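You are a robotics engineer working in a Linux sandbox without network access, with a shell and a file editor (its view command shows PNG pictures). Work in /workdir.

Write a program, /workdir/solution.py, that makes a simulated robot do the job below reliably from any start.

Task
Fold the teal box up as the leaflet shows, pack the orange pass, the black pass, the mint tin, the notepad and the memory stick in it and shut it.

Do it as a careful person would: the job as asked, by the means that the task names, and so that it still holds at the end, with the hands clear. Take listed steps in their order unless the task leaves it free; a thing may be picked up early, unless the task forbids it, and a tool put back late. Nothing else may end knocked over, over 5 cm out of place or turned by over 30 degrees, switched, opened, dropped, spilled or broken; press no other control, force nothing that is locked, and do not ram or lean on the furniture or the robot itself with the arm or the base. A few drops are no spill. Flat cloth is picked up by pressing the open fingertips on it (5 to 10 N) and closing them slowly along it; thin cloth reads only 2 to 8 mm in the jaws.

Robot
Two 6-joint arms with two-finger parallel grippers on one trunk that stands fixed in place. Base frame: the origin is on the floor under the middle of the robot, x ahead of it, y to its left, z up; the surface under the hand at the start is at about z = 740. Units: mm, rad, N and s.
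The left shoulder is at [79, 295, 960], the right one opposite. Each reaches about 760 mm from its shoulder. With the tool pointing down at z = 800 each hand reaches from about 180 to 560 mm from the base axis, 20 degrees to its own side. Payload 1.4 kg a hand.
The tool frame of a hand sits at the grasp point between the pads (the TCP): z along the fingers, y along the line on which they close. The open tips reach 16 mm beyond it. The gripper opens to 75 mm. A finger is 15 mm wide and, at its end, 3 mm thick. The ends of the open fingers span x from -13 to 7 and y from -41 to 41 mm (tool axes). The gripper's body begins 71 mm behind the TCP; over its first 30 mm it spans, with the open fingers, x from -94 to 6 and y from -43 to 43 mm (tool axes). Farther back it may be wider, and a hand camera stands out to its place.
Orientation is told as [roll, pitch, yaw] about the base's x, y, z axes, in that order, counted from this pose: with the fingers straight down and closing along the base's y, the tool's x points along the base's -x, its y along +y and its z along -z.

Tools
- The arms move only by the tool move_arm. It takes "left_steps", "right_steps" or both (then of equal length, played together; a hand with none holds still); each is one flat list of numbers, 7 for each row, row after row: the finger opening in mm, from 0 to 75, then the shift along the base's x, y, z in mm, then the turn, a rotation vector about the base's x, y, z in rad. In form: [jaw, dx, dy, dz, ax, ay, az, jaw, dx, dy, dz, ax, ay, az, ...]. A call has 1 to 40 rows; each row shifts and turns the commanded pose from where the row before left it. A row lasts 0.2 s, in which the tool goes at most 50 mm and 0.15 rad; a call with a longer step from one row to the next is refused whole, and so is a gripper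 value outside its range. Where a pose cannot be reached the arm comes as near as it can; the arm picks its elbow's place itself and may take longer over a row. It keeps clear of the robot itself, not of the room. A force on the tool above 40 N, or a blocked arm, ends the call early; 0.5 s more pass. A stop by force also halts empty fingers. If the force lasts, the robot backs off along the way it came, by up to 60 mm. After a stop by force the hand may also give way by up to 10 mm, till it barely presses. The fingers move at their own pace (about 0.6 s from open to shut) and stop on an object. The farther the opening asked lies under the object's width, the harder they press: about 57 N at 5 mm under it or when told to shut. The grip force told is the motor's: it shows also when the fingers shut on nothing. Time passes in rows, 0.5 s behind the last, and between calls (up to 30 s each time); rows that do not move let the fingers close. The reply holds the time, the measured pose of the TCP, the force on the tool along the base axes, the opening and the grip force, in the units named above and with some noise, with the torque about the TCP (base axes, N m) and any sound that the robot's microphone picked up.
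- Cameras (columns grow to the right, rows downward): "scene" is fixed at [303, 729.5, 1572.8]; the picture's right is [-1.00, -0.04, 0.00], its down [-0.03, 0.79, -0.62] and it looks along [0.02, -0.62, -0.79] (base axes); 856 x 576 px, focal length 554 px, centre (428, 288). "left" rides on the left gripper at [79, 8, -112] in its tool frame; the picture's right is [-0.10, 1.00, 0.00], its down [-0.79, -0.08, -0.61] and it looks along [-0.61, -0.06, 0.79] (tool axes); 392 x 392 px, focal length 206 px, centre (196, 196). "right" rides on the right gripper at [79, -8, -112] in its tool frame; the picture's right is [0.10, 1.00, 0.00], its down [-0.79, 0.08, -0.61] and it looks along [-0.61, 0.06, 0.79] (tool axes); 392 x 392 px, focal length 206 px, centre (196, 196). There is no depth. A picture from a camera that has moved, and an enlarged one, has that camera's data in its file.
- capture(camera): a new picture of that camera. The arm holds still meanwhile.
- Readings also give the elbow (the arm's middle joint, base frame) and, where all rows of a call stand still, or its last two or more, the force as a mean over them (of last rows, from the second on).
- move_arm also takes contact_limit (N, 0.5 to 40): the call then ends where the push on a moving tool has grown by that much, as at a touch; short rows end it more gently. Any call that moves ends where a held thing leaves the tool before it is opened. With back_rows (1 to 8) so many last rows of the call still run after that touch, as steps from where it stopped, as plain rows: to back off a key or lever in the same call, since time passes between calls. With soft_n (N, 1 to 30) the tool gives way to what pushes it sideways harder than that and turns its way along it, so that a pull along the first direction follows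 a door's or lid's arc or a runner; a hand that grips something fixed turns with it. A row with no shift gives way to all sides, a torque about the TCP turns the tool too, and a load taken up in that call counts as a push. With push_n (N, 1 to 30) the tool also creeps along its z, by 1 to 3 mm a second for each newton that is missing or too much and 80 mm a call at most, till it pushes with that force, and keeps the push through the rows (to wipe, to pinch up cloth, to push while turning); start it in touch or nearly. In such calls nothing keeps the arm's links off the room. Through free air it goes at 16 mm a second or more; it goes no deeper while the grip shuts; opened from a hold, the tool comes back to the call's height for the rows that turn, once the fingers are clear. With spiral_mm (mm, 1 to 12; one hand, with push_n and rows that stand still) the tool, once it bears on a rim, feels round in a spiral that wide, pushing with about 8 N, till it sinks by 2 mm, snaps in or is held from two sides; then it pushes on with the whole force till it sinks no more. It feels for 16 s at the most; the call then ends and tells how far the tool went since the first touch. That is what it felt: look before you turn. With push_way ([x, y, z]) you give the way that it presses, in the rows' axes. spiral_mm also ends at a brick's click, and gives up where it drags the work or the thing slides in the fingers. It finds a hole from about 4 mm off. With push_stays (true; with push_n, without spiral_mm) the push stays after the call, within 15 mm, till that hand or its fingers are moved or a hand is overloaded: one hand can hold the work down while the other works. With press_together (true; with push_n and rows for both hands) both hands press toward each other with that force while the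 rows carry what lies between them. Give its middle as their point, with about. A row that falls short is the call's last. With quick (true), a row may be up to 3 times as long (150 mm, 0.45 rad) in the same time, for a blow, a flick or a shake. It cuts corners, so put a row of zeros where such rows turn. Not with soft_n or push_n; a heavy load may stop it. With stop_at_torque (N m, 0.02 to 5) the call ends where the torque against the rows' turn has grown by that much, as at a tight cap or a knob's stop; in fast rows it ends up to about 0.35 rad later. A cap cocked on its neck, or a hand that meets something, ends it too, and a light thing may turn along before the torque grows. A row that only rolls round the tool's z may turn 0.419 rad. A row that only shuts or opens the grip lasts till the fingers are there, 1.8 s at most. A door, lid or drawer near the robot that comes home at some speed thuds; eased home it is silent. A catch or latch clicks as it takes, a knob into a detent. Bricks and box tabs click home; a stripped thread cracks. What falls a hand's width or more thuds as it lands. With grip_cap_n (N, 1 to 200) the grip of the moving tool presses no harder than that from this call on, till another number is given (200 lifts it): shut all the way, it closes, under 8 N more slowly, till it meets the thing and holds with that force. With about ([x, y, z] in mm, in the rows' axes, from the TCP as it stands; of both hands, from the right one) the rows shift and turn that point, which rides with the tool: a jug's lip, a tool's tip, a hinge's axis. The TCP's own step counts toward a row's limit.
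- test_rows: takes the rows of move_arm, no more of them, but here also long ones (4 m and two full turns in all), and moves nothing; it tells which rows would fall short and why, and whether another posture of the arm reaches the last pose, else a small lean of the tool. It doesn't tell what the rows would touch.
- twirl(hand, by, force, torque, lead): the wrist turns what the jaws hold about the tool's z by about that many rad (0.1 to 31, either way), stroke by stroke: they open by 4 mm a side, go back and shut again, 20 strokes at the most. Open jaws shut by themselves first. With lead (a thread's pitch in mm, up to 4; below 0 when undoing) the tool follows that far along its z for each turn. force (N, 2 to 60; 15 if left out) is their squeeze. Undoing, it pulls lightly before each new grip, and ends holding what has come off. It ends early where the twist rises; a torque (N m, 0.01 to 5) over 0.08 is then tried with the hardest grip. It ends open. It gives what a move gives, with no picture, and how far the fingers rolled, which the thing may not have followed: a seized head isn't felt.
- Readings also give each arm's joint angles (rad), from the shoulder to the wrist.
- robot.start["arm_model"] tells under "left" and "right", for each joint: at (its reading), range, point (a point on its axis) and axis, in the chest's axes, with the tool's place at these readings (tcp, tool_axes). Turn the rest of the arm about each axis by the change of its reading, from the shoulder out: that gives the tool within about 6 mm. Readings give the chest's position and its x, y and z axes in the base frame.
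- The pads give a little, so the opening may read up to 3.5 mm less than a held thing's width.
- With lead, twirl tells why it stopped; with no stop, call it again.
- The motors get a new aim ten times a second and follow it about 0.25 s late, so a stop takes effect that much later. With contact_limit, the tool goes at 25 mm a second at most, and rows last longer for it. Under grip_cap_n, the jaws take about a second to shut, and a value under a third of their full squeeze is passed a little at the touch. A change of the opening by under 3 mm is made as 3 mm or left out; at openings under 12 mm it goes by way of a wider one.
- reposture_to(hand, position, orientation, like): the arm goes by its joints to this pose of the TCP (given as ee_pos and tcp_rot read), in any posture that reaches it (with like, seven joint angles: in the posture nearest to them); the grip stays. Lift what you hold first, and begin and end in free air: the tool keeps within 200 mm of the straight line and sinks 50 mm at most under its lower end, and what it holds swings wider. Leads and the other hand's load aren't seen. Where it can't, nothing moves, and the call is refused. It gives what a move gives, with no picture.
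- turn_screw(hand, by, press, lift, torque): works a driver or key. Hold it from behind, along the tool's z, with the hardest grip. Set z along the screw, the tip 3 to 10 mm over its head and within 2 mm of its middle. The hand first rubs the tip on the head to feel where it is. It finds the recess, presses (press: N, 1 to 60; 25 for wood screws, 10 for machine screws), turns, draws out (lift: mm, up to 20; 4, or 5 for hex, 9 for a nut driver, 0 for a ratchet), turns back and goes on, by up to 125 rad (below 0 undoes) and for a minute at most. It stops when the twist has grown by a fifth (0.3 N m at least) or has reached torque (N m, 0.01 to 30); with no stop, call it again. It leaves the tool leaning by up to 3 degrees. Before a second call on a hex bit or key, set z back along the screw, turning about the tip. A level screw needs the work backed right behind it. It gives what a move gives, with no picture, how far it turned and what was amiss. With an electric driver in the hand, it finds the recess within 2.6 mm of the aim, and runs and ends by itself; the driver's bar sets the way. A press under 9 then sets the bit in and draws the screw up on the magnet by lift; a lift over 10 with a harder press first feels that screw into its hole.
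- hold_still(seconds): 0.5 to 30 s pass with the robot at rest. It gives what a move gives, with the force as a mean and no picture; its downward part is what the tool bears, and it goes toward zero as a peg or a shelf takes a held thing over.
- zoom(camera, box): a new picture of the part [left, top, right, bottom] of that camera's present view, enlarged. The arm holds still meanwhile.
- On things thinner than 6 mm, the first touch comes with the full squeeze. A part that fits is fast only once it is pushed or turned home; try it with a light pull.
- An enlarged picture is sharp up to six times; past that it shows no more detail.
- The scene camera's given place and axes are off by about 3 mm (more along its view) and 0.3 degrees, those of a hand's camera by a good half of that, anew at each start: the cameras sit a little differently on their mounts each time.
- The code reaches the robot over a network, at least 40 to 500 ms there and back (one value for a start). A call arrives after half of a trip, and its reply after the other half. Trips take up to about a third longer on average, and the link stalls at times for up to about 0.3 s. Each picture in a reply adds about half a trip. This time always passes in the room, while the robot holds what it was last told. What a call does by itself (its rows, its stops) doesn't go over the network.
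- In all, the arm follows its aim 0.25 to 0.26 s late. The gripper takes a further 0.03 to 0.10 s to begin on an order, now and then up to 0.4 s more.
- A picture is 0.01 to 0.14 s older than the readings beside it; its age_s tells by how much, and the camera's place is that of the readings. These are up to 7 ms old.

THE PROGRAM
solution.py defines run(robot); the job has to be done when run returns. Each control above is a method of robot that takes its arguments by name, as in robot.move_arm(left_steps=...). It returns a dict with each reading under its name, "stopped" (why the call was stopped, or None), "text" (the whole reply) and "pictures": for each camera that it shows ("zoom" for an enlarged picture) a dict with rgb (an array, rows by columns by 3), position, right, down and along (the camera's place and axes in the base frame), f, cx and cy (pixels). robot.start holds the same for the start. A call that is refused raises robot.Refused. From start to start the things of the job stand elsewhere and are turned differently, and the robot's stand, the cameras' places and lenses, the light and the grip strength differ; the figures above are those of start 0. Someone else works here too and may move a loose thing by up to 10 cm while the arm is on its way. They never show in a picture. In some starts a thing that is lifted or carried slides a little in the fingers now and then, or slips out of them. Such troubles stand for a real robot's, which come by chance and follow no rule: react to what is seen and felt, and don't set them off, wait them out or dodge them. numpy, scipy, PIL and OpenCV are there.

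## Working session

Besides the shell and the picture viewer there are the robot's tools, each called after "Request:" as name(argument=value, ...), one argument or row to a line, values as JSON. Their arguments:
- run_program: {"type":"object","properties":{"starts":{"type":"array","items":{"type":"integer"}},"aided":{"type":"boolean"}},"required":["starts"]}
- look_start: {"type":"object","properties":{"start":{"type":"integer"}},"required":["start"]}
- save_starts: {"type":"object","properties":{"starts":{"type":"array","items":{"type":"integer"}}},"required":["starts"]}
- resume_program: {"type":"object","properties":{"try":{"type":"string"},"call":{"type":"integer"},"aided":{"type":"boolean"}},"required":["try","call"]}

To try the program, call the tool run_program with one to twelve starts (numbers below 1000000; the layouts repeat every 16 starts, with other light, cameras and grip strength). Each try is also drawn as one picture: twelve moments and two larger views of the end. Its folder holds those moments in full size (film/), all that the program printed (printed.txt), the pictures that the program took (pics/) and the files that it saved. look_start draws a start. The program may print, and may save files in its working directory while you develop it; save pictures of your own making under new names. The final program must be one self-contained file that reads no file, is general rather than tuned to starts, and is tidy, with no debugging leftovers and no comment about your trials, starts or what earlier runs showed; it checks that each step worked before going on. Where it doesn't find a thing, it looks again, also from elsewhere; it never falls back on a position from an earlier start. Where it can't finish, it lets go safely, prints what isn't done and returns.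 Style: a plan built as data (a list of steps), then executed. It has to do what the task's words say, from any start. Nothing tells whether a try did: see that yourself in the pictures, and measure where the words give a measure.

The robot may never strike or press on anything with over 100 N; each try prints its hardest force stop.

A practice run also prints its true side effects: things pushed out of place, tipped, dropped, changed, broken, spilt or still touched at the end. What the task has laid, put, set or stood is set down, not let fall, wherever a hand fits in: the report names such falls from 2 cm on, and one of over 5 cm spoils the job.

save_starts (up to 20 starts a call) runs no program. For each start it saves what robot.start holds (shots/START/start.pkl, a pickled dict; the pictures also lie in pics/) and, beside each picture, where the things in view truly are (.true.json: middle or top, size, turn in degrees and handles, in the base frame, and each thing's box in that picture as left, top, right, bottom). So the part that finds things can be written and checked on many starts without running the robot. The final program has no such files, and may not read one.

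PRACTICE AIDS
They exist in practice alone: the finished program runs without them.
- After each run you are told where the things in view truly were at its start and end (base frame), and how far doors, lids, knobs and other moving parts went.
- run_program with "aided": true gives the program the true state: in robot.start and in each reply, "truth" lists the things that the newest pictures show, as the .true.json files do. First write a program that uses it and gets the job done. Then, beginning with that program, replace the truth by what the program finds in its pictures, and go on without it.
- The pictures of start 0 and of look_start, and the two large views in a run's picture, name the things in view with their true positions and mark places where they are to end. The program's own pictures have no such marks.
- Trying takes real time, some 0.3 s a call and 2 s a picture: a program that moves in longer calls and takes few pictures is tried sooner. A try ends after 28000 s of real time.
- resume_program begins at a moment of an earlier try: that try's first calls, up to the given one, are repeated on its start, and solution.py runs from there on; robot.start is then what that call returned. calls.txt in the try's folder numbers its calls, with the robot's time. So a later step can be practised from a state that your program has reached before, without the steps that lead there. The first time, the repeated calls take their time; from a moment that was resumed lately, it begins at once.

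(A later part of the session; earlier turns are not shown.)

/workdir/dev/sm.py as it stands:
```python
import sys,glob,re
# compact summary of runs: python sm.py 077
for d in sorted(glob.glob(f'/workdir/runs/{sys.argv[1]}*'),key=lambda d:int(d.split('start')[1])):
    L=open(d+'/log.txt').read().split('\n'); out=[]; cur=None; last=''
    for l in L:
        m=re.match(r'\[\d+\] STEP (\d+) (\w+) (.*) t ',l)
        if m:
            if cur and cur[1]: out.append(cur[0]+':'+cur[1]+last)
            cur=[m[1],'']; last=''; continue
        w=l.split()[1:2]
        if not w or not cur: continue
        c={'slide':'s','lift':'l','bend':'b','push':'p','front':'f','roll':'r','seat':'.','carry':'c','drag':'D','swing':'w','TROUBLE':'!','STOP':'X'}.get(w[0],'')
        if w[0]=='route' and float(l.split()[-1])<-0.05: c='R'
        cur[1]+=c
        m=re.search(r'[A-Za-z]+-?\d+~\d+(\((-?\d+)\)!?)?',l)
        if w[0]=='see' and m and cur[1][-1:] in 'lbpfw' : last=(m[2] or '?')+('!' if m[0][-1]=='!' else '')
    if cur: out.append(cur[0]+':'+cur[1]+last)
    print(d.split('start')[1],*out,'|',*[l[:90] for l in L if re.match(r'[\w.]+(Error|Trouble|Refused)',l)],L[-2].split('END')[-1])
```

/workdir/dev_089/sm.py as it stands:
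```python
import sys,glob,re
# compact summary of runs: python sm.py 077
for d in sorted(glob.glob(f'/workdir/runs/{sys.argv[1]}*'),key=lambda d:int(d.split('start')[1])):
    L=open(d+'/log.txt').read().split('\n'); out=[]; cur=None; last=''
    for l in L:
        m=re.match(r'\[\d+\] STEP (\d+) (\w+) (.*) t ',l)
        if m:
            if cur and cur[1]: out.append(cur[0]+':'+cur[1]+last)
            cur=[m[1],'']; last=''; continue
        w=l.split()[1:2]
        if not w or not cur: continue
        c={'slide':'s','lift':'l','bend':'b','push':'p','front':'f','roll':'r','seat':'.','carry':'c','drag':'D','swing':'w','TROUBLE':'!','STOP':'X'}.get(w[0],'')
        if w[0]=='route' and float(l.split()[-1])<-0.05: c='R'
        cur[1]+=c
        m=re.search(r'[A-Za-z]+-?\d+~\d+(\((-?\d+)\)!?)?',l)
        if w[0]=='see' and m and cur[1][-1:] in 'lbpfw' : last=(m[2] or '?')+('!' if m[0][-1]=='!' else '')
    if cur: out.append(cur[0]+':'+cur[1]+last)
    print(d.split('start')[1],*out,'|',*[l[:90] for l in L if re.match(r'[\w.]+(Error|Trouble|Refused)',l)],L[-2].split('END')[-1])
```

```bash
cd /workdir/dev; python sm.py 091; sed -n '/STEP 36/,$p' ../runs/091_start109/log.txt | cut -c1-220 | head -70; echo; sed -n '/STEP 36/,$p' ../runs/091_start77/log.txt | cut -c1-220
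```

```text
61 5:sll53 6:p-43 7:sX!lll52 8:p-40 9:csp-20 10:sp94 11:sp-25 12:p98 13:lllll55 18:f41 19:sr.. 20:llb94 21:slllb95 22:lllb78 25:s 26:c 27:c 28:c 29:c 30:c 36:w182 |  cpu 55 clock 1614.5
67 1:D 4:c 5:llX!49 6:p-43 7:sll53 8:p-44 9:sp-22 10:p91 11:sp-20 12:p100 13:ll70 18:f46 19:r.. 20:lllb92 21:slllb92 22:lllb81 25:s 26:c 27:c 28:c 29:c 30:c 36:w179 |  cpu 48 clock 1507.7
69 5:csll54 6:p-44 7:ssll57 8:p-42 9:sp-20 10:p92 11:sp-20 12:p100 13:llll56 18:f40 19:sr.. 20:llb95 21:sllb94 22:llb80 26:c 27:c 28:c 29:c!c 30:c 36:w181 |  cpu 51 clock 1563.2
71 4:c 5:sll69 6:X!p-37 7:sll53 8:p-42 9:sp-23 10:p92 11:sp-22 12:p100 13:ll57 18:f47 19:r.. 20:lllb92 21:ssllbb95 22:ll69 25:s 26:c 27:c 28:c 29:c 30:c 36:w182 |  cpu 53 clock 1568.9
72 1:D 4:c 5:ll54 6:p-44 7:sll53 8:p-45 9:p-20 10:p90 11:sp-23 12:p100 13:slll60 18:f49 19:r.. 20:lllb96 21:slllb95 22:llb76 25:s 26:c!c 27:c 28:c 29:c 30:c 36:w182 |  cpu 48 clock 1463.3
73 5:slll68 6:p-43 7:sllll59 8:p-45 9:p-27 10:p93 11:sp-23 12:p102 13:slllllll51 18:f46 19:r..... 20:llb93 21:sllllb95 22:lllb80 25:s 26:c 27:c 28:c 29:c 30:c 31:c 36:w182 |  cpu 54 clock 1895.5
75 5:ll52 6:p-25 7:sll57 8:p-22 9:csp-22 10:p91 11:sp-17 12:p101 13:sllll54 18:f41 19:r.. 20:llb94 21:sllllb95 22:llb80 26:c 27:c 28:c 29:c 30:c 36:w? |  cpu 46 clock 1431.8
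77 5:sll52 6:p-43 7:sll59 8:p-41 9:csp-24 10:p92 11:sp-34 12:p101 13:slll47 18:f42 19:r.. 20:lllb93 21:slsllb95 22:llb77 25:s 26:c 27:c 28:c 29:c 30:c 36:w? |  cpu 52 clock 1710.9
79 5:sll54 6:p-42 7:cslll68 8:p-44 9:p-31 10:p96 11:ssp-34 12:p100 13:slllll62 18:f45 19:r.. 20:llb92 21:cslllb95 22:llb80 25:s 26:c 27:c 28:c 29:c 30:c 36:w182 |  cpu 53 clock 1759.3
103 4:c 5:slll53 6:p-42 7:sll50 8:p-42 9:sp-22 10:p94 11:sp-22 12:p102 13:lll66 18:f34 19:rrr. 20:llb95 21:sslllllb92 22:llb81 25:s 26:c 27:c 28:c 29:c 30:c 36:w181 |  cpu 54 clock 1534.8
109 5:sll57 6:sp-11 7:cslll53 8:p-44 9:csp-22 10:p91 11:sp-10 12:p102 13:lll72 18:f42 19:ssrrrrr.. 20:llb94 21:sllb91 22:ll68 25:s 26:c 27:c 28:c 29:c 30:c 36:wwwwwRRRRwR102! | solmod.Trouble: the lid doesn't stay as it should  cpu 86 clock None
116 1:c 3:c 5:c!cssllll58 6:p-21 7:sllll53 8:p-43 9:p-21 10:p93 11:cssp-16 12:p101 13:llll51 18:f40 19:r.. 20:lllb93 21:ssllllb94 22:llb79 26:c 27:c 28:c 29:c 30:c 36:w182 |  cpu 57 clock 1645.5
[740] STEP 36 Shut lid t 1628 cpu 57
[740]  settle [1.0] l(-90, 40, 0, 0) r(90, 0, 0) 
[745]  see lrs 414/588 382,-36,0 e2,-1,0 l-1,0,2 r1,-3,1
[749]   swing [394.0, -44.0] t0 B90 Lid57 Lw90 Rw94 Fl68 T91 [ 1.  3. -3.]
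[752]  see lrs 140/231 382,-36,0 e1,0,0 l0,2,0 r0,-4,-4 Lid58~0(57)
[755]   tuck [394.0, -44.0] t0 B90 Lid62 Lw90 Rw94 Fl68 T90 [ 2.  2. -2.] [1. 1. 1.]
[757]   tuck [394.0, -44.0] t0 B90 Lid64 Lw90 Rw94 Fl107 T90 [ 1.  2. -3.] [ 1. -1.  7.]
[759]   tuck [394.0, -45.0] t0 B90 Lid69 Lw90 Rw94 Fl105 T90 [ 1.  2. -3.] [1. 0. 7.]
[760]   tuck [394.0, -45.0] t0 B90 Lid73 Lw90 Rw94 Fl103 T90 [ 1.  2. -3.] [1. 1. 9.]
[761]   tuck [394.0, -45.0] t0 B91 Lid74 Lw90 Rw94 Fl103 T91 [  1.   2. -10.] [1. 1. 8.]
[762]   more [394.0, -45.0] t0 B90 Lid74 Lw90 Rw94 Fl104 T91 [  1.   2. -10.] [1. 3. 9.]
[763]   more [394.0, -45.0] t0 B90 Lid75 Lw90 Rw94 Fl109 T91 [ 1.  2. -8.] [ 1.  5. 11.]
[764]   more [394.0, -45.0] t0 B90 Lid75 Lw90 Rw94 Fl114 T91 [ 1.  2. -8.] [ 0.  4. 11.]
[765]   more [394.0, -45.0] t0 B90 Lid75 Lw90 Rw94 Fl119 T91 [ 1.  2. -8.] [ 0.  5. 11.]
[768]   91 [396.0, -57.0] t0 B90 Lid88 Lw90 Rw94 Fl14 T91 [-0.  9. -4.]
[774]  see lrs 272/472 382,-50,0 e-1,-2,0 l1,1,0 r1,-2,0 B108~0 B52~0 Lid56~1(55) Fl91~3(34)!
[776]  see lrsl 376/618 382,-50,0 e0,-1,0 l1,0,0 r1,-2,0 l-1,0,0 B108~0(107) B52~0(53) Lid56~0(55) Fl91~3(34)!
[779]  see lrslr 488/779 382,-49,0 e0,0,0 l2,1,0 r1,-2,0 l-1,1,1 r0,-3,2 B108~0(107) B53~0(53) Lid56~0(55) Fl91~3(34)!
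[779]  settle [1.0] l(-90, 32, 0, 0) r(90, 0, 0) 
[784]  see lrs 225/404 383,-50,0 e0,-1,0 l0,2,0 r1,-3,0 Fl92~2(34)!
[787]   swing [396.0, -57.0] t0 B84 Lid66 Lw90 Rw93 Fl34 T91 [ 3. -0.  2.]
[790]  see lrs 124/236 383,-47,0 e1,2,0 l0,-1,1 r0,-3,-3 Lid48~1(66)! B90~0(84) Fl91~3(34)!
[793]   tuck [396.0, -57.0] t0 B85 Lid72 Lw90 Rw93 Fl28 T90 [ 1. -2. -1.] [-0.  2.  5.]
[794]   tuck [397.0, -47.0] t0 B86 Lid75 Lw90 Rw92 Fl47 T90 [ 2. -8. -0.] [ 0. 12. 16.]
[796]   tuck [397.0, -47.0] t0 B86 Lid78 Lw90 Rw92 Fl49 T90 [ 2. -9. -2.] [-0. 12. 15.]
[797]   tuck [397.0, -47.0] t0 Lid81 Lw90 Rw92 Fl47 T90 [ 3. -9. -2.] [ 1. 12. 17.]
[798]   tuck [397.0, -47.0] t0 Lid84 Lw90 Rw92 Fl40 T90 [ 3. -9. -5.] [ 0. 14. 21.]
[801]   91 [398.0, -54.0] t0 Lid89 Lw90 Rw92 Fl0 T90 [ 1.  4. -8.]
[806]  see lrs 231/425 385,-46,0 e1,0,0 l0,1,1 r1,-2,0 B107~0(107) B56~1(52) Lid51~1(55)
[806]  settle [1.0] l(-90, 32, 0, 0) r(90, 0, 0) 
[811]  see lrs 226/406 385,-46,0 e1,0,0 l0,1,1 r1,-2,0 Fl92~3(20)!
[814]   swing [398.0, -54.0] t0 B84 Lid66 Lw90 Rw92 Fl20 T90 [ 4. -1.  2.]
[817]  see lrs 127/249 385,-44,0 e1,2,0 l0,-1,0 r0,-2,-2 Lid44~2(66)! B90~0(84) Fl92~3(20)!
[820]   tuck [398.0, -54.0] t0 B85 Lid72 Lw90 Rw92 Fl16 T91 [ 3. -2. -1.] [-0. -0.  1.]
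[821]   tuck [398.0, -29.0] t0 Lid79 Lw90 Rw92 Fl-7 T91 [  3. -10.   5.] [ 1. -2.  2.]
[822]   tuck [398.0, -27.0] t0 Lid83 Lw90 Rw92 Fl-9 T91 [ 3. -7.  5.] [ 1. -1.  3.]
[823]   tuck [398.0, -27.0] t0 Lid86 Lw90 Rw92 Fl-10 T91 [ 3. -7.  4.] [ 1. -1.  3.]
[824]   tuck [398.0, -27.0] t0 Lid86 Lw90 Rw92 Fl-20 T91 [ 3. -5.  2.] [ 2. -0.  5.]
[827]   91 [398.0, -30.0] t0 Lid89 Lw90 Rw92 Fl-6 T91 [ 3.  0. -9.]
[832]  see lrs 225/405 385,-23,-1 e1,1,0 l0,0,1 r1,-2,0 B107~0(107) B60~1(52) Lid47~2(55)!
[834]  see lrsl 308/540 386,-23,-1 e1,1,0 l1,1,1 r2,-2,0 l-3,-2,-2 B108~0(107) B56~1(52) Lid51~1(55) Fl86~2(4)!
[837]  see lrslr 405/665 386,-22,-1 e1,1,0 l1,1,1 r1,-1,0 l-3,-2,-2 r0,-1,2 B107~0(107) B56~1(52) Lid51~1(55) Fl86~1(4)!
[837]  settle [1.0] l(-90, 32, 0, 0) r(90, 0, 0) 
[842]  see lrs 238/398 385,-23,-1 e1,0,0 l0,1,1 r1,-2,0 Fl85~1(4)!
[845]   swing [398.0, -32.0] t0 B84 Lid66 Lw90 Rw92 Fl4 T91 [ 4. -1.  3.]
[848]  see lrs 123/221 385,-21,-1 e1,3,0 l0,0,0 r0,-3,-2 Lid56~2(66)! B90~0(84) Fl85~3(4)!
[850]   tuck [398.0, -32.0] t0 B85 Lid72 Lw90 Rw92 Fl4 T91 [ 3. -1.  2.] [ 1. -2.  1.]
[851]   tuck [397.0, -21.0] t0 B86 Lid76 Lw90 Rw92 Fl-13 T91 [ 4. -4.  3.] [ 2. -2.  1.]
[852]   tuck [397.0, -19.0] t0 Lid79 Lw90 Rw92 Fl-16 T91 [ 4. -5.  2.] [ 1. -3.  1.]
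[853]   tuck [397.0, -18.0] t0 Lid82 Lw90 Rw92 Fl-17 T91 [ 3. -5.  1.] [ 2. -2.  2.]
[854]   tuck [397.0, -18.0] t0 Lid83 Lw90 Rw92 Fl-29 T91 [ 4. -3. -1.] [ 2. -2.  4.]
[857]   91 [397.0, -18.0] t0 Lid89 Lw90 Rw92 Fl-11 T91 [ 4.  0. -5.]
[862]  see lrs 228/412 384,-9,0 e1,0,0 l0,1,0 r1,-2,0 B107~0(107) B57~1(52) Lid51~1(55)
[864]  see lrsl 313/556 385,-10,0 e1,0,0 l1,1,1 r2,-2,0 l-3,0,-1 B108~0(107) B54~1(52) Lid54~1(55) Fl91~1(-4)!
[867]  see lrslr 441/717 385,-9,0 e1,1,0 l1,2,1 r1,-2,0 l-3,0,-1 r1,-2,2 B108~0(108) B54~1(52) Lid54~1(55) Fl92~1(-4)!
[867]  settle [1.0] l(-90, 32, 0, 0) r(90, 0, 0) 
[872]  see lrs 237/401 384,-10,0 e1,-1,0 l0,2,1 r1,-2,0 Fl89~1(-4)!
[875]   swing [397.0, -18.0] t0 B84 Lid66 Lw90 Rw91 Fl-4 T91 [ 5. -1.  2.]
[878]  see lrs 123/227 384,-7,0 e1,3,0 l0,0,0 r0,-3,-2 Lid58~1(66)! B90~0(84) Fl89~3(-4)!
[880]   tuck [397.0, -18.0] t0 B85 Lid71 Lw90 Rw91 Fl-4 T91 [ 5. -1.  2.] [ 1. -1.  1.]
[881]   tuck [397.0, -16.0] t0 B86 Lid73 Lw90 Rw91 Fl-19 T91 [ 5. -1.  2.] [ 2. -5.  0.]
[883]   tuck [397.0, -16.0] t0 B86 Lid76 Lw90 Rw91 Fl-20 T91 [ 5. -2.  0.] [ 2. -6.  1.]
[884]   tuck [397.0, -15.0] t0 B86 Lid80 Lw90 Rw91 Fl-27 T91 [ 5. -2.  1.] [ 2. -6.  2.]
[885]   tuck [397.0, -15.0] t0 B88 Lid82 Lw90 Rw91 Fl-35 T91 [ 5. -1. -2.] [ 2. -4.  4.]
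[888]   91 [397.0, -15.0] t0 B88 Lid91 Lw90 Rw91 Fl-18 T91 [ 6.  1. -1.]
[893]  see lrs 210/459 385,-8,0 e2,-1,0 l1,-1,-1 r-1,1,-3 B128~1(141)! B105~1(82)! Lid23~2(59)! Fl92~3(-6)!
[895]  see lrsr 313/623 383,-8,0 e0,-2,0 l-1,3,2 r2,-1,-2 r1,-1,0 B127~0(129) B82~1(73)! Lid45~1(56)! Fl92~2(-6)!
[897]  see lrsrr 349/699 383,-7,0 e-13,-1,-8 l-1,2,1 r2,-2,-1 r1,-1,-3 r1,-1,-1 B142~0(111)! B82~1(46)! Lid60~1(65) Fl92~2(-17)!
[899]  see lrsrrr 319/903 383,-7,0 e9,38,-33 l0,3,2 r1,-2,0 r1,-1,-1 r1,0,0 r0,-1,0 B128~0(119)! B79~1(55)! Lid49~1(64)! Fl89~2(-7)!
[902]  see lrsrrrl 331/1083 383,-7,0 e-12,130,-79 l0,3,1 r1,-2,0 r1,-1,-1 r0,-1,0 r0,-1,0 l0,0,0 B128~0(110)! B78~1(53)! Lid49~1(58)! Fl89~2(-6)!

[709] STEP 36 Shut lid t 1627 cpu 51
[709]  settle [1.0] l(-90, 32, 0, 0) r(90, 0, 0) 
[714]  see lrs 335/491 404,-38,0 e1,0,0 l0,0,0 r0,-2,1
[718]   swing [402.0, -43.0] t0 Lid57 Lw91 Rw93 Fl77 T90 [-1.  6. -2.]
[721]  see lrs 175/260 404,-39,0 e1,4,0 l0,2,1 r0,-4,-4 Lid58~1(57)
[723]   tuck [402.0, -43.0] t0 Lid63 Lw91 Rw93 Fl77 T90 [-0.  5. -0.] [ 2. -2.  0.]
[725]   tuck [402.0, -43.0] t0 Lid67 Lw91 Rw93 Fl114 T90 [-1.  3. -0.] [ 3. -4. -2.]
[726]   tuck [402.0, -42.0] t0 Lid76 Lw91 Rw93 Fl109 T90 [-0.  1.  3.] [ 4. -4.  1.]
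[727]   tuck [402.0, -41.0] t0 Lid80 Lw91 Rw93 Fl106 T90 [-0.  1.  3.] [ 3. -4.  1.]
[728]   tuck [402.0, -39.0] t0 Lid85 Lw91 Rw93 Fl96 T90 [-0.  0.  4.] [ 3. -3.  2.]
[731]   91 [402.0, -38.0] t0 Lid94 Lw91 Rw93 Fl86 T90 [1. 2. 4.]
[737]  see lrs 338/519 404,-35,0 e0,-1,0 l-2,4,1 r3,-3,-1 B180~0 B98~2 Lid82~2(94)!
[739] END cpu 52 clock 1710.9
```

```bash
cd /workdir/dev; cat box.py; for d in ../runs/089_* ../runs/091_*; do echo -n "${d##*start}: "; grep -E "^\[[0-9]+\] +(swing|tuck|more) " $d/log.txt | head -12 | sed -E 's/.* (swing|tuck|more) .*Lid([0-9]+).*Fl(-?[0-9]+)[^[]*\[ *-?[0-9]+\. +-?[0-9]+\. +(-?[0-9]+)\.\]( \[ *-?[0-9]+\. +(-?[0-9]+)\. +(-?[0-9]+)\.\])?/L\2F\3(\4|\7)/' | cut -c1-30 | tr '\n' ' '; echo; done
```

```text
# ---------------------------------------------------------------- the box

def _mirrored(half):
    return half + [(x, -y) for x, y in half[::-1]]


_SIDE = _mirrored([(0, 88.3), (52.5, 88.3)])
_EAR = [(0, 23.8), (59.4, 23.8), (59.4, -14), (39.2, -23.8), (0, -23.8)]
_WING = [(0, 80), (10, 77.7), (19.5, 71.7), (27, 62.7), (36, 47.2), (44.2, 32.2), (44.2, -61.5), (0, -78.5)]
_flip = lambda outline: [(x, -y) for x, y in outline[::-1]]
# Each panel: its parent, the middle of its crease and its heading in the parent's axes, and its outline in its own
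# axes (x away from the crease, z toward the inside of the box).
PANELS = {
    "floor": (None, (0, 0), 0, _mirrored([(-106.6, 91.6), (106.6, 91.6)])),
    "left side": ("floor", (-106.6, 0), 180, _SIDE),
    "right side": ("floor", (106.6, 0), 0, _SIDE),
    "left front ear": ("left side", (26.7, 88.3), 90, _EAR),
    "right front ear": ("right side", (26.7, -88.3), -90, _flip(_EAR)),
    "left back ear": ("left side", (26.7, -88.3), -90, _flip(_EAR)),
    "right back ear": ("right side", (26.7, 88.3), 90, _EAR),
    "front wall": ("floor", (0, -91.6), -90, _mirrored([(0, 108), (53.4, 108)])),
    "wall top": ("front wall", (53.4, 0), 0, _mirrored([(0, 103.5), (6.7, 103.5)])),
    "inner wall": ("wall top", (6.7, 0), 0, _mirrored([(0, 103.5), (50.3, 100.3)])),
    "back wall": ("floor", (0, 91.7), 90, _mirrored([(0, 108), (52.8, 108)])),
    "lid": ("back wall", (52.8, 0), 0, _mirrored([(0, 102), (173.2, 102)])),
    "left lid wing": ("lid", (86.7, 102), 90, _WING),
    "right lid wing": ("lid", (86.7, -102), -90, _flip(_WING)),
    "lid flap": ("lid", (173.2, 0), 0, _mirrored([(0, 97.3), (43.8, 85.2)])),
}
NAMES = list(PANELS)
BOUNDS = np.array([[[*np.min(p[3], 0), -CARD / 2], [*np.max(p[3], 0), CARD / 2]] for p in PANELS.values()])
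LENGTH = dict(zip(NAMES, BOUNDS[:, 1, 0]))
CORNERS = np.array([np.resize([(x, y, z) for x, y in panel[3] for z in (-1, 1)], (16, 3)) for panel in PANELS.values()])
HOME = flat_pose(0, 0, 0)
FRONT = ("front wall", "wall top", "inner wall")
LATCHED = dict.fromkeys(("front wall", "left side", "right side", "left front ear", "right front ear"), 89.5) | {"wall top": 80, "inner wall": 100}


class Box:
    """Where the box stands, and how far each crease is folded (degrees)."""

    def __init__(self, frame, angles=None):
        self.frame = frame
        self.angles = dict.fromkeys(NAMES, 0.0) | (angles or {})
        self.creases, self.poses = {}, {}
        for name, (parent, (x, y), heading, _) in PANELS.items():
            base = self.poses[parent] if parent else frame @ pose((0, 0, CARD / 2))
            self.creases[name] = base @ pose((x, y, 0), rot((0, 0, np.radians(heading))))
            self.poses[name] = self.creases[name] @ pose(r=rot((0, -np.radians(self.angles[name]), 0)))
        self.stack = np.array(list(self.poses.values()))
        self.known = {}

    def folded(self, angles):
        angles = self.angles | angles
        key = tuple(angles.values())
            self.known[key] = Box(self.frame, angles)

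    @property
    def latched(self):
        return self.angles["wall top"] + self.angles["inner wall"] > 175

    def local(self, points):
        """Each point in each panel's axes."""
        r = self.stack[:, :3, :3]
        return (points @ np.hstack(r)).reshape(*points.shape[:-1], -1, 3) - np.einsum("pj,pjk->pk", self.stack[:, :3, 3], r)

    def corners(self):
        return CORNERS @ np.swapaxes(self.stack[:, :3, :3], 1, 2) + self.stack[:, None, :3, 3]

    def distances(self, points):
        """From each point to each panel."""
        beyond = np.maximum(np.abs(self.local(points) - BOUNDS.mean(1)) - np.ptp(BOUNDS, axis=1) / 2, 0)
        return np.sqrt(np.einsum("...k,...k", beyond, beyond))


def rest_after(peak):
    """The angle to which a crease springs back."""
    return np.interp(peak, (14, 130, 150, 170), (0, 69.5, 84, 92))


def moment(box, name, angle):
    """What it takes (N mm) to hold a crease at an angle."""
    low, high = BOUNDS[NAMES.index(name), :, 1]
    return 0.023 * (high - low) * (angle - max(box.angles[name], rest_after(angle)))


def sprung(box, loaded):
    """The box after a load is gone."""
    return box.folded({name: max(box.angles[name], rest_after(angle)) for name, angle in loaded.angles.items()})
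56: L57F78(-4|) L63F78(-2|1) L66F111(-2|-0) L74F108(-2|1) L78F105(-1|1) L83F99(0|2) 
59: L58F79(-0|) L64F79(4|-0) L70F108(4|-2) L76F107(3|-0) L79F105(2|-1) L84F99(3|2) 
61: 
63: L56F77(-4|) L62F77(-3|3) L63F111(-6|2) L67F109(-8|3) L71F109(-7|4) L74F104(-12|8) L74F108(-12|8) L74F113(-12|7) L74F119(-12|7) L74F125(-12|6) L59F76(2|) L64F76(0|0) 
64: L56F78(-5|) L63F78(-3|1) L67F114(-2|0) L75F111(-2|1) L79F109(-1|1) L84F100(1|2) 
65: L58F78(-0|) L63F78(2|2) L66F112(1|1) L73F109(2|4) L78F107(2|4) L82F103(0|5) 
66: L59F80(-2|) L63F80(-1|2) L66F117(-3|2) L72F114(-2|2) L78F112(-1|2) L83F105(-0|5) 
68: L59F78(-2|) L63F78(-1|2) L69F93(1|-5) L74F93(-0|-2) L77F93(-1|-0) L75F95(-9|-1) L75F95(-10|1) L75F96(-10|1) L79F96(-5|-0) 
70: L56F79(-2|) L62F79(-1|0) L66F110(-1|-3) L74F109(-1|-2) L79F107(-0|-2) L83F98(0|2) 
74: L61F79(1|) L66F79(4|2) L70F110(4|2) L77F107(4|2) L81F105(5|2) L86F96(7|5) 
76: L58F80(-1|) L62F80(-0|0) L65F112(-0|-2) L74F109(1|-0) L78F106(1|-0) L83F101(2|1) 
78: L58F82(-3|) L63F82(-1|-0) L70F103(2|-2) L75F102(1|0) L78F101(1|-0) L84F96(2|1) 
103: L59F81(-2|) L64F81(1|2) L70F106(2|-0) L76F105(2|-1) L79F104(2|-0) L84F99(1|-0) 
109: L57F68(-3|) L62F68(-2|1) L64F107(-3|7) L69F105(-3|7) L73F103(-3|9) L74F103(-10|8) L74F104(-10|9) L75F109(-8|11) L75F114(-8|11) L75F119(-8|11) L66F34(2|) L72F28(-1|5) 
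116: L58F79(0|) L63F79(1|1) L67F108(1|-3) L75F106(3|-1) L79F103(3|-1) L84F97(3|-0) 
61: L58F78(1|) L63F78(3|-0) L68F111(5|-2) L75F108(5|-0) L79F107(4|-2) L84F101(5|3) 
67: L55F81(-5|) L65F81(2|-0) L71F112(3|-1) L77F108(3|2) L81F105(3|1) L85F100(3|3) 
69: L57F80(-3|) L64F80(1|1) L68F114(3|-1) L75F109(2|1) L79F107(2|-0) L84F102(2|2) 
71: L59F69(-1|) L63F71(0|2) L71F102(0|1) L77F94(3|2) L80F92(3|0) L84F92(1|0) 
72: L57F76(-3|) L63F76(-1|1) L67F113(0|2) L76F108(1|3) L79F107(0|1) L84F100(1|2) 
73: L59F80(0|) L63F80(3|3) L65F108(2|4) L73F107(3|1) L78F104(3|3) L83F99(4|3) 
75: L57F80(-3|) L63F80(-1|1) L66F112(0|1) L74F111(1|1) L79F110(1|1) L84F103(1|4) 
77: L57F77(-2|) L63F77(-0|0) L67F114(-0|-2) L76F109(3|1) L80F106(3|1) L85F96(4|2) 
79: L58F80(-3|) L63F80(0|1) L68F109(1|-1) L76F106(3|0) L80F105(2|1) L84F100(2|4) 
```

```bash
cd /workdir/dev; cat ways.py
```

```text
# ---------------------------------------------------------------- ways to work on the box

PALM = vec(-98, 0, -62)
NUDGE = 3.0


def leaning(crease, yaw, out, along):
    """The tool turned by yaw in a level crease's axes, its fingers swung outward and along the crease (degrees)."""
    return crease[:3, :3] @ rot((0, -np.radians(out), 0)) @ rot((np.radians(along), 0, 0)) @ tool(yaw)


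def standing(point, r):
    """The pose in which the closed fingers stand on a point."""
    return at(point + UP * (16 * r[2, 2] - (FINGER_EDGES @ r[2]).min()), r)


def tiptoe(point, r):
    """The pose in which the lowest edge of the closed fingers stands on a point."""
    heights = FINGER_EDGES @ r[2]
    return at(point, r, np.average(FINGER_EDGES, 0, np.exp(2 * (heights.min() - heights))))


def touching(box, name, r, tip, way):
    """The pose in which the closed fingers, slid back along way from the place tip, just touch a panel."""
    edges = FINGER_EDGES @ r.T
    origin = tip - r[:, 2] * 16
    origin[2] = tip[2] - edges[:, 2].min()
    panel = inv(box.poses[name])
    d = panel[:3, :3] @ way
    t = (BOUNDS[NAMES.index(name)][:, None] - put(panel, origin + edges)) / np.where(np.abs(d) < 1e-6, 1e-6, d)
    enter, leave = t.min(0).max(1), t.max(0).min(1)
    return pose(origin + way * (leave[enter < leave].max() if (enter < leave).any() else 0), r)


def presses(panel, spots, boxes, force, drag=0.0):
    """Ways to press the closed fingers on spots of a flat panel while the box goes through some states."""
    strokes = []
    for yaw, lean in grid(range(0, 360, 45), [(0, 0)] + grid((18, 34), range(0, 360, 45))):
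        upright = standing(CARD * UP, tool(yaw, *lean))
        for spot in spots:
            poses = [box.frame @ pose((*spot, 0)) @ upright for box in boxes]
            ways = [FREE] + [unit(b[:3, 3] - a[:3, 3]) for a, b in zip(poses, poses[1:])]
            points = [Point(p, drag * way - force * UP, 8, box) for p, way, box in zip(poses, ways, boxes)]
            strokes.append(Stroke(0, [panel], lean[0] / 400, (*spot, yaw, *lean), come=[points[0].hover()], press=points))
    return Ways(strokes)


def floor_holds(before, after, force=14, spots=grid((-72, -25, 25, 72), (-55, 0, 55))):
    return presses("floor", spots, [before, after], force)


def wall_holds(box, name):
    """Ways to hold a side between the jaws."""
    strokes = []
    for how in grid((-90, 90), (-32, -16, 0, 16, 32), (-70, -50, 50, 70)):
        yaw, tilt, along = how
        grip = Point(at(put(box.poses[name], (26, along, 0)), leaning(box.creases[name], yaw, box.angles[name] - 90, tilt)), -6 * UP, 10, box)
        strokes.append(Stroke(26, [name], abs(tilt) / 400, how, come=[grip.hover(80)], press=[grip]))
    return Ways(strokes)


class Straddle:
    """Open fingers over a short panel: one stands on its parent, back from the crease, the other moves the panel."""

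    def __init__(self, box, name, yaw, lean, along):
        self.box, self.name, self.yaw, self.lean, self.along = box, name, yaw, lean, along
        self.names = FRONT[1:] if name == "wall top" else (name,)
        self.length = sum(LENGTH[name] for name in self.names)
        self.angle = max(sum(box.angles[name] for name in self.names), 0)
        self.span = self.length * np.cos(np.radians(self.angle))

    def point(self, back, swing, width, angle=None, press=21.0, thrust=0.0, squeeze=0.0, rock=0.0):
        crease = self.box.creases[self.name]
        r = leaning(crease, self.yaw, swing, self.lean + rock)
        heel = vec(-np.clip(20 * r[2, 0] * np.cos(np.radians(swing)), -6, 6), -np.sign(r[:, 1] @ crease[:3, 0]) * (width / 2 + 3), 16)
        state = self.box if angle is None else self.box.folded(dict.fromkeys(self.names, angle / len(self.names)))
        return Point(at(put(crease, (-back - 3, self.along, CARD / 2)), r, heel), -press * UP - thrust * crease[:3, 0], 8,
                     state, -crease[:3, 0], width - squeeze, heel)

    def land(self, back, width):
        return self.point(back, -1, width).landing()

    def meet(self, back, width):
        """Sets the outer fingertip on the table and draws it up against the panel's edge."""
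        near, far = (self.point(back + more, -6, width, press=3, thrust=thrust) for more, thrust in ((-9, 0), (NUDGE, 2)))
        raised = pose(UP * ((width + 6) * np.sin(np.radians(6)) - CARD))
        near, far = (point.placed(raised)._replace(contact=point.contact * (1, -1, 1), pace=4) for point in (near, far))
        return near.landing() + [far]

    def pry(self, back, width, press=24):
        """Lifts the panel by the grip of one pad on its edge."""
        return [self.point(back, swing, width, self.angle + swing + 6, min(press, 32 - swing / 2), thrust=3, squeeze=9) for swing in range(0, 28, 3)]

    def rocking(self, back, width):
        """Lets the gripped edge walk up the pad."""
        return [self.point(back, -1, width, thrust=2, squeeze=10, rock=rock) for rock in (4, 8, 8, 0, -8, -8, 0, 8, 8, 0, -8, -8, 0, 0)]

    def over(self, back, angle):
        """The point at which the moving finger has pushed the panel past upright to an angle."""
        a = np.radians(angle)
        arc = np.degrees(np.arctan2(0.65 * back * np.sin(a) - CARD * np.cos(a), back + 0.65 * back * np.cos(a)))
        swing = min(angle - 90, 30, arc if angle > 130 else 90)
        width = (CARD / 2 * (1 + np.cos(a)) + back * np.sin(a)) / np.sin(a - np.radians(swing))
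        return self.point(back, swing, width, angle, squeeze=2)

    def release(self, back, swing, width, jaw):
        opening = [self.point(back, swing, w, press=16) for w in np.linspace(width, jaw, int(max(jaw - width, 0)) // 9 + 2)[1:]]
        return opening + opening[-1:] + opening[-1].lifting()


def pushing(box, name, peak, r, spot, count=8):
    """The points at which the closed fingers push a panel round, at a spot of it."""
    points = []
    for angle in np.r_[np.linspace(box.angles[name], peak - 8, count), peak]:
        state = box.folded({name: angle})
        way = state.poses[name][:3, 2]
        force = moment(box, name, angle) / spot[0] + ("side" in name) * np.interp(angle, (135, 150), (0, 11))
        points.append(Point(touching(state, name, r, put(state.poses[name], (*spot, 0)), -way), force * way, 6, state, way))
    return points


def lid_point(box, r, along, back, lid, down):
    """The point at which the closed fingers hold the lid in a state, their tips some way under its end."""
    state = box.folded({"back wall": back, "lid": lid})
    plate = state.poses["lid"]
    normal = plate[:3, 2]
    if back + lid < 90:
        tip, way = put(plate, (LENGTH["lid"], along, 0)) - down * UP, state.frame[:3, 1]
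    else:
        tip, way = put(plate, (LENGTH["lid"] - down, along, 0)), -normal
    return Point(touching(state, "lid", r, tip, way), normal, 10, state, normal)


def grips(name):
    """Ways to take a thing: the tool's pose in the thing's axes, the width between the jaws, and a dislike."""
    length, breadth, _ = SIZES[name]
    # the jaws' yaw, where the fingertips go, the width, a dislike
    if "pass" in name:
        holds = [(0, (0, 0, 10), 21, 0)]
    elif "stick" in name:
        holds = [(0, (x, 0, 7), breadth, 0) for x in (-16, 16)]
    else:
        holds = [(0, (0, 0, 5), breadth, 0), (90, (0, 0, 5), length, 0.1)]
    options = []
    for (yaw, spot, width, dislike), flip, lean, tilt in grid(holds, (0, 180), range(-36, 37, 12), (0, -12, 12)):
        if tilt == 0 if abs(lean) < 30 else "pass" not in name:
            r = rot((0, 0, np.radians(yaw + flip))) @ rot((np.radians(tilt), 0, 0)) @ tool(0, lean)
            options.append((standing(spot + UP * abs(r[2, 1]) * width / 3, r), width, dislike + abs(lean) / 150 + abs(tilt) / 50))
    return options


def carries(box, name, start, goals, neighbours=(), hands=HANDS):
    """Ways to carry a thing from its frame to one of some others, each of them with a dislike."""
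    strokes = []
    for (grip, width, dislike), (goal, worse) in grid(grips(name), goals):
        take, lay = (Point(frame @ grip, -2 * UP, 5, box) for frame in (start, goal))
        over = [point.hover(85 if frame[2, 3] > TABLE else 52) for point, frame in ((take, start), (lay, goal))]
        fingers = hand_balls(lay.pose, width + 7)[:FINGERS]
        room = min([6] + [(off_block(fingers, frame, size) - RADII[:FINGERS]).min() for other, frame in neighbours for size in blocks(other)])
        strokes.append(Stroke(width + 7, [name, "floor"], dislike + worse - room / 40, (width, goal), come=over[:1], take=[take], over=over[1:], lay=[lay]))
    return Ways(strokes, hands)


def drags(box, name, frame, heading, goals):
    """Ways to draw a thing along the table to one of some frames, with the closed fingers on its top."""
    strokes = []
    for (goal, dislike), yaw, lean, aside in grid(goals, range(0, 360, 90), (0, 15, 30, 40, 50, 60), (0, -70, 70)):
        top = Point(tiptoe(put(frame, (0, 0, 18)), tool(heading + aside + yaw, lean, heading + aside)), -6 * UP, 6, box)
        shift = gap(frame, goal)[:3]
        end = top.clear(shift, 6)._replace(push=top.push + 3 * unit(shift))
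        strokes.append(Stroke(0, [name], dislike + lean / 300 + abs(aside) / 700, (yaw, lean, aside), come=[top.hover()], press=[top, end]))
    return Ways(strokes)
```

```bash
cd /workdir/runs; sed -n '/STEP 13/,/STEP 20/p' 091_start109/log.txt | cut -c1-200; echo; sed -n '/STEP 18/,/STEP 20/p' 091_start103/log.txt | cut -c1-200
```

```text
[320] STEP 13 Fold wall top t 716 cpu 30
[320]  settle [0.8, 0.7, 0.49] r(90, 20, 0) 
[324]  see rs 221/272 333,-63,11 e0,0,0 r0,-1,-1
[328]   stand 1.0 71 67.9 3.0 [ 4.  4. -2.] [-2.4, 1.1, 28.8]
[329]   stand 1.0 71 66.0 7.3 [ 3.  6. -2.] [-2.5, 0.6, 27.7]
[331]   lift 71 66.0 62.7 G 7.3
[335]  see rs 219/274 333,-62,11 e0,0,0 r0,0,0 T10~3(8)
[335]  settle [0.95] r(90, 20, -13) 
[341]   stand 1.2 70 67.9 12.0 [ 0.  1. -3.] [-1.2, -2.9, 26.4]
[349]   lift 70 67.9 66.0 64.7 63.4 60.6 53.3 52.0 43.4 G 5.2
[353]  see rs 190/265 333,-56,11 e0,0,0 r0,-1,0 T32~2(30)
[353]  settle [0.96] r(90, 20, -13) 
[359]   stand 2.8 62 61.6 11.0 [ 1.  0. -3.] [-1.9, -2.6, 24.7]
[364]   lift 62 61.6 51.7 42.1 19.0 11.2 G 6.2
[368]  see rs 169/250 333,-55,12 e1,0,0 r0,-1,0 T73~1(72)
[368] STEP 14 Push left front ear t 832 cpu 34
[370]  see rs 171/244 333,-55,12 e1,0,0 r0,-1,0 Lf82~1(82)
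[370] STEP 15 Push left back ear t 832 cpu 34
[372]  see rs 171/244 334,-55,12 e1,0,0 r0,-1,0 Lb91~1(91)
[372] STEP 16 Push right front ear t 832 cpu 34
[374]  see rs 171/243 334,-55,12 e1,0,0 r0,-1,0 Rf100~1(100)
[374] STEP 17 Push right back ear t 832 cpu 34
[376]  see rs 171/243 334,-55,12 e1,0,0 r0,-1,0 Rb103~1(101)
[376] STEP 18 RaiseFront front wall t 832 cpu 34
[376]  settle [0.69] r(90, 0, 0, 115) l(-25, 55, 45, 18, 270) 
[381]  see lrs 231/394 333,-52,12 e0,3,0 l-2,2,1 r1,-8,-1
[386]   front 85.7 23.9 4.8 short 1.5 2.3
[391]  see lrs 238/365 334,-56,12 e1,0,0 l-2,-1,1 r1,-1,0 F41~1(42) T55~2(54)
[391] STEP 19 RollIn front wall t 867 cpu 35
[391]  settle [0.41] r(90,) l(25, 55, 45, 34, 315) [335. -60.   0.]
[391]  slide 1.0 l(0, 200, 0, 0, 0) r(0, 10, 0, 0, 0)
[403]  see lrs 299/378 349,-61,8 e0,0,0 l1,0,-1 r1,-1,0
[403]  settle [0.21] r(90,) l(25, 55, 45, 34, 315) [335. -60.   0.]
[403]  slide 1.0 l(0, 200, 0, 0, 0) r(0, 10, 0, 0, 0)
[415]  see lrs 301/386 347,-58,6 e0,0,0 l1,0,-1 r0,0,0
[415]  settle [0.41] r(90,) l(25, 55, 45, 34, 315) 
[420]  see lrs 320/425 347,-58,6 e1,0,0 l1,1,0 r-1,-2,1
[423]   roll 36.4 86.2 76.9 26.3 [  3.  -1. -37.]
[424]   swung 7.3 83.5 81.2 23.6 [  3. -15. -40.]
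[425]   pinch 5.7 83.4 82.3 22.2 [  3. -11. -44.]
[430]  see lrs 307/435 348,-59,6 e1,0,0 l0,0,0 r0,-2,1 F37~1(36) T71~1(70) Lf81~2(86)
[430]  settle [0.38] r(90,) l(25, 55, 45, 34, 315) 
[434]   roll 36.7 90.6 79.7 21.0 [  2.   7. -38.]
[435]   swung 8.6 89.9 83.6 16.9 [  3.  -9. -41.]
[436]   pinch 7.3 83.5 92.3 11.9 [  1.  -1. -44.]
[441]  see lrs 332/466 349,-63,6 e1,-1,0 l1,0,0 r0,2,1 F55~0(51) T69~2(72) Lf82~1(88)
[441]  settle [0.33] r(90,) l(25, 55, 45, 34, 315) 
[446]   roll 36.7 82.9 80.9 24.5 [  2.   6. -38.]
[447]   swung 7.0 80.3 83.0 24.6 [  4. -14. -39.]
[448]   pinch 6.2 77.6 88.0 20.5 [  2.  -9. -43.]
[453]  see lrs 311/435 350,-63,6 e0,0,0 l1,1,0 r0,-2,1 F51~1(51) T74~2(73)
[453]  settle [0.32] r(90,) l(25, 55, 45, 34, 315) 
[456]   roll 36.1 85.9 78.2 25.8 [  3.   6. -38.]
[457]   swung 7.3 81.7 81.9 25.4 [  4. -13. -40.]
[458]   pinch 7.0 80.8 84.8 22.6 [  3.  -9. -43.]
[463]  see lrs 384/500 351,-64,6 e0,0,0 l0,1,0 r0,-2,1 F40~1(40) T76~1(73)
[463]  settle [0.32] r(90,) l(25, 55, 45, 34, 315) 
[467]   roll 37.2 90.3 74.8 45.0 [  3.  -2. -26.]
[468]   swung 21.6 90.5 95.9 62.1 [  2.  -4. -18.]
[469]   pinch 16.4 89.0 95.3 65.0 [  2.  -1. -22.]
[470]   swung 15.1 90.5 68.6 108.9 [ 2.  0. -6.]
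[471]   pinch 8.6 90.0 69.4 110.6 [ 2.  2. -7.]
[473] ADRIFT 5 5
[478]   seat 6.5 9.4 9.0 89.7 90.0 90.5 heard: click, click
[480]   seat 10 10.4 1.6 89.5 91.1 88.6 heard: click, click
[485]  see lrs 202/250 353,-66,6 e1,0,0 l0,0,1 r0,-1,0
[485] STEP 20 Fold right lid wing t 1065 cpu 42

[366] STEP 18 RaiseFront front wall t 731 cpu 31
[366]  settle [0.85] r(90, 0, -25, 115) l(25, 55, 45, 34, 315) 
[371]  see lrs 197/355 338,-89,9 e0,1,0 l1,1,0 r-2,0,1 F12~1(0)! T55~1(66)!
[371]  settle [0.85] r(90, 0, -25, 115) l(25, 55, 45, 34, 315) 
[375]  see lrs 174/340 338,-89,9 e1,0,0 l0,1,0 r-1,-1,1 F9~1(0)! T55~3(66)!
[376] ADRIFT 13 13
[380] ADRIFT 2 2
[384] ADRIFT 29 29
[388] ADRIFT 3 3
[391]   front 68.6 47.6 -1.0 short -2.6 2.4
[392] ADRIFT 16 16
[399]  see lrs 231/379 339,-76,9 e1,3,0 l0,4,0 r0,-6,1 F34~1(34) T56~1(56)
[399] STEP 19 RollIn front wall t 789 cpu 33
[399]  settle [0.85] r(90,) l(25, 55, 45, 34, 315) 
[404]  see lrs 268/432 339,-79,9 e1,1,0 l0,1,0 r-1,0,2
[405] ADRIFT 12 12
[409] ADRIFT 7 7
[413]   roll 36.8 69.1 93.8 13.9 [ -1.  11. -41.]
[414]   swung 7.2 69.2 93.2 14.7 [  2. -10. -41.]
[415]   pinch 7.2 69.4 93.4 14.3 [  3.  -7. -43.]
[416] ADRIFT 12 12
[423]  see lrs 231/402 340,-81,8 e1,1,0 l0,1,1 r-1,-1,2 F38~1(38) T73~1(72)
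[423]  settle [0.85] r(90,) l(25, 55, 45, 34, 315) 
[427]   roll 36.4 73.5 90.9 16.8 [ -2.  14. -40.]
[428]   swung 6.4 73.5 90.2 17.9 [  2.  -8. -41.]
[429]   pinch 6.4 73.3 93.0 13.5 [  2.  -4. -43.]
[434]  see lrs 306/478 341,-81,8 e1,1,0 l0,1,1 r-1,-1,1 F32~1(32) T73~1(72)
[434]  settle [0.84] r(90,) l(25, 55, 45, 34, 315) 
[438]   roll 36.0 88.7 97.6 50.4 [ 1.  2. -6.]
[439]   swung 23.2 90.5 88.2 72.9 [  1.  -5. -13.]
[440]   pinch 16.8 88.8 84.6 80.6 [  1.  -1. -15.]
[441]   swung 13.6 90.5 70.4 109.7 [ 0.  0. -3.]
[442]   pinch 8.8 89.9 73.0 107.2 [ 1.  2. -4.]
[446]   seat 10 10.0 1.3 89.5 91.0 89.2 heard: click, click
[451]  see lrs 183/305 343,-82,8 e2,1,0 l1,0,1 r-1,0,0
[451] STEP 20 Fold right lid wing t 890 cpu 35
```

```bash
cd /workdir/runs; for d in 089_* 091_*; do echo -n "${d##*start}: "; sed -n '/STEP 13/,/STEP 14/p' $d/log.txt | grep see | tail -1 | grep -oE "T-?[0-9]+~[0-9]+(\([0-9]+\))?" | head -1| tr '\n' ' '; sed -n '/STEP 18/,/STEP 19/p' $d/log.txt | grep see | tail -1 | grep -oE " [FT]-?[0-9]+~[0-9]+(\([0-9]+\))?" | tr '\n' ' '; grep -E "^\[[0-9]+\] +(roll|pinch) " $d/log.txt | head -2 | cut -c8- | tr -s ' ' | tr '\n' ' '; echo; done; grep -B3 -A3 STOP 091_start61/log.txt 091_start67/log.txt 091_start71/log.txt | cut -c1-200
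```

```text
56: T51~1(49)  F46~1(48)  T39~3(36)  roll 37.1 90.5 97.8 47.5 [ 1. 1. -5.]  pinch 9.0 90.1 70.0 110.1 [ 1. 3. -13.] 
59: T57~2(56)  F38~1(41)  T49~2(43)  roll 36.5 90.5 98.3 45.0 [-0. -0. -8.]  pinch 17.5 89.3 90.9 70.6 [ 0. -2. -18.] 
61: 
63: T59~2(57)  F41~1(44)  T46~2(42)  roll 35.8 90.5 98.4 47.8 [ 1. 3. -6.]  pinch 17.4 89.0 86.9 76.8 [ 2. 0. -15.] 
64: T65~2(62)  F54~1(45)  T36~3(46)  roll 36.6 90.5 98.4 45.7 [-0. -2. -6.]  pinch 9.6 90.1 69.1 108.8 [ -1. -1. -14.] 
65: T51~2(50)  F32~2(41)  T53~3(42)  roll 36.3 90.5 85.0 65.5 [ 0. 1. -3.]  pinch 8.8 90.2 65.9 114.0 [ 1. 1. -11.] 
66: T64~1(62)  F48~1(48)  T45~1(46)  roll 37.1 89.1 97.3 47.2 [ 1. 3. -7.]  pinch 8.8 90.0 69.9 110.1 [ 1. 3. -15.] 
68: T48~2(46)  F38~2(42)  T43~3(38)  roll 37.5 90.5 98.1 47.1 [-1. 0. -7.]  pinch 8.8 90.0 70.0 110.1 [ -1. 2. -15.] 
70: T52~2(50)  F38~2(41)  T44~3(40)  roll 37.2 90.5 58.5 89.8 [-1. 0. -4.]  pinch 8.5 90.5 60.6 118.9 [ -1. 2. -12.] 
74: T64~2(62)  F49~1(47)  T45~1(46)  roll 37.1 90.5 98.3 46.2 [ 1. -2. -6.]  pinch 16.3 89.5 81.4 84.5 [ 1. -0. -14.] 
76: T51~1(50)  F37~2(40)  T47~2(41)  roll 36.8 90.5 97.6 49.9 [-1. 1. -3.]  pinch 8.6 90.0 70.9 109.2 [ -2. 3. -11.] 
78: T64~1(64)  F37~1(38)  T51~1(49)  roll 36.6 91.0 56.1 47.2 [ 0. 4. -39.]  pinch 11.8 89.8 71.7 100.7 [ 1. -1. -21.] 
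103: T67~1(66)  F34~1(34)  T56~1(56)  roll 36.8 69.1 93.8 13.9 [ -1. 11. -41.]  pinch 7.2 69.4 93.4 14.3 [ 3. -7. -43.] 
109: T73~1(72)  F41~1(42)  T55~2(54)  roll 36.4 86.2 76.9 26.3 [ 3. -1. -37.]  pinch 5.7 83.4 82.3 22.2 [ 3. -11. -44.] 
116: T53~1(51)  F40~1(40)  T43~1(40)  roll 37.8 90.6 91.7 28.0 [ -0. 4. -28.]  pinch 14.4 89.8 96.8 61.8 [ -1. 0. -28.] 
61: T58~2(55)  F41~1(41)  T41~3(41)  roll 36.6 90.5 98.2 47.9 [-0. -0. -6.]  pinch 8.9 90.0 70.0 110.0 [ -1. 1. -14.] 
67: T73~2(70)  F47~1(46)  T48~1(49)  roll 36.8 90.5 98.2 48.8 [-1. 3. -5.]  pinch 9.0 90.1 70.7 109.4 [ -1. 4. -14.] 
69: T58~2(56)  F37~1(40)  T45~3(41)  roll 36.1 90.5 98.4 47.9 [ 0. 0. -7.]  pinch 8.7 90.0 70.4 109.6 [ -1. 1. -15.] 
71: T59~1(57)  F46~1(47)  T44~1(42)  roll 36.8 90.5 98.3 47.3 [ 0. -1. -5.]  pinch 9.0 89.9 72.8 107.4 [ -0. 1. -13.] 
72: T62~1(60)  F49~1(49)  T44~1(45)  roll 36.5 90.4 97.6 50.7 [-1. 3. -6.]  pinch 9.0 90.0 70.2 109.9 [ -1. 3. -14.] 
73: T54~2(51)  F43~1(46)  T44~2(39)  roll 35.9 90.5 98.2 45.6 [ 1. 2. -9.]  pinch 8.8 90.1 68.8 111.2 [ 2. 3. -17.] 
75: T55~1(54)  F38~1(41)  T47~2(42)  roll 35.8 90.5 98.0 45.6 [-0. -0. -9.]  pinch 9.6 90.0 69.3 108.8 [ 0. 1. -15.] 
77: T51~2(47)  F40~2(42)  T43~3(38)  roll 36.3 90.5 98.3 47.9 [-0. 1. -6.]  pinch 8.7 89.9 71.5 108.6 [ -1. 2. -14.] 
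79: T66~3(62)  F44~1(45)  T48~1(47)  roll 35.6 90.1 97.8 48.3 [ 0. 0. -7.]  pinch 8.8 90.0 70.4 109.6 [ -0. 1. -14.] 
091_start61/log.txt-[142]  settle [1.0, 0.85] r(90, 0, 0) 
091_start61/log.txt-[146]  see rs 226/241 375,-118,22 e0,0,0 r0,0,0
091_start61/log.txt-[149]   stand 6.7 66 62.4 0.1 [-2.  1. -2.] [1.8, -2.2, 25.4]
091_start61/log.txt:[150] STOP stopped in row 3 (right hand): the force on the tool passed its limit at 40 N (the readings are from after the stop); the commanded pose is now the measured one []
091_start61/log.txt-[150] TROUBLE an arm was stopped (stopped in row 3 (right hand): the force on the tool passed its limit at 40 N (the readings are from after the stop); the commanded pose is now th
091_start61/log.txt-[158]  see rs 203/245 384,-113,23 e0,0,0 r0,1,0 Ls0~1(0)
091_start61/log.txt-[158]  settle [0.98] r(90, 0, -20) 
--
091_start67/log.txt-[116]  see rs 220/260 359,-182,14 e0,0,0 r-1,0,1 Rs49~1(49)
091_start67/log.txt-[116]  settle [1.0] r(-90, 0, 0) 
091_start67/log.txt-[122]   stand 1.6 48 45.3 0.7 [ 3.  0. -2.] [5.0, -0.4, 22.9]
091_start67/log.txt:[124] STOP stopped in row 10 (right hand): the force on the tool passed its limit at 40 N (the readings are from after the stop); the commanded pose is now the measured one []
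091_start67/log.txt-[124] TROUBLE an arm was stopped (stopped in row 10 (right hand): the force on the tool passed its limit at 40 N (the readings are from after the stop); the commanded pose is now t
091_start67/log.txt-[132]  see rs 80/202 354,-186,12 e13,0,-1 r0,0,0 Rs95~3(72)!
091_start67/log.txt-[134]  see rsr 182/312 353,-186,12 e7,0,0 r0,0,0 r3,0,1 Rs62~2(58)
--
091_start71/log.txt-[122] STEP 6 Push right side t 234 cpu 12
091_start71/log.txt-[122]  settle [0.77] r(90, 0, 18, -45) l(-72, 55, 45, 18, 0) 
091_start71/log.txt-[127]  see lrs 251/284 396,-136,-1 e1,0,0 l0,-1,0 r0,0,0
091_start71/log.txt:[128] STOP None ["left  row 12 (row 12: the arm would meet the robot's body; short by 4.0 mm and 0.017 rad)"]
091_start71/log.txt-[128] TROUBLE an arm was stopped (out of reach)
091_start71/log.txt-[137]  see lrs 297/342 395,-136,-1 e0,0,0 l0,0,1 r0,0,0 Rf-0~1(0) Rb-0~1(0) Rs69~1(69)
091_start71/log.txt-[137]  settle [0.76] r(-90, 0, 0, -45) l(-72, 55, 45, 18, 315) 
```

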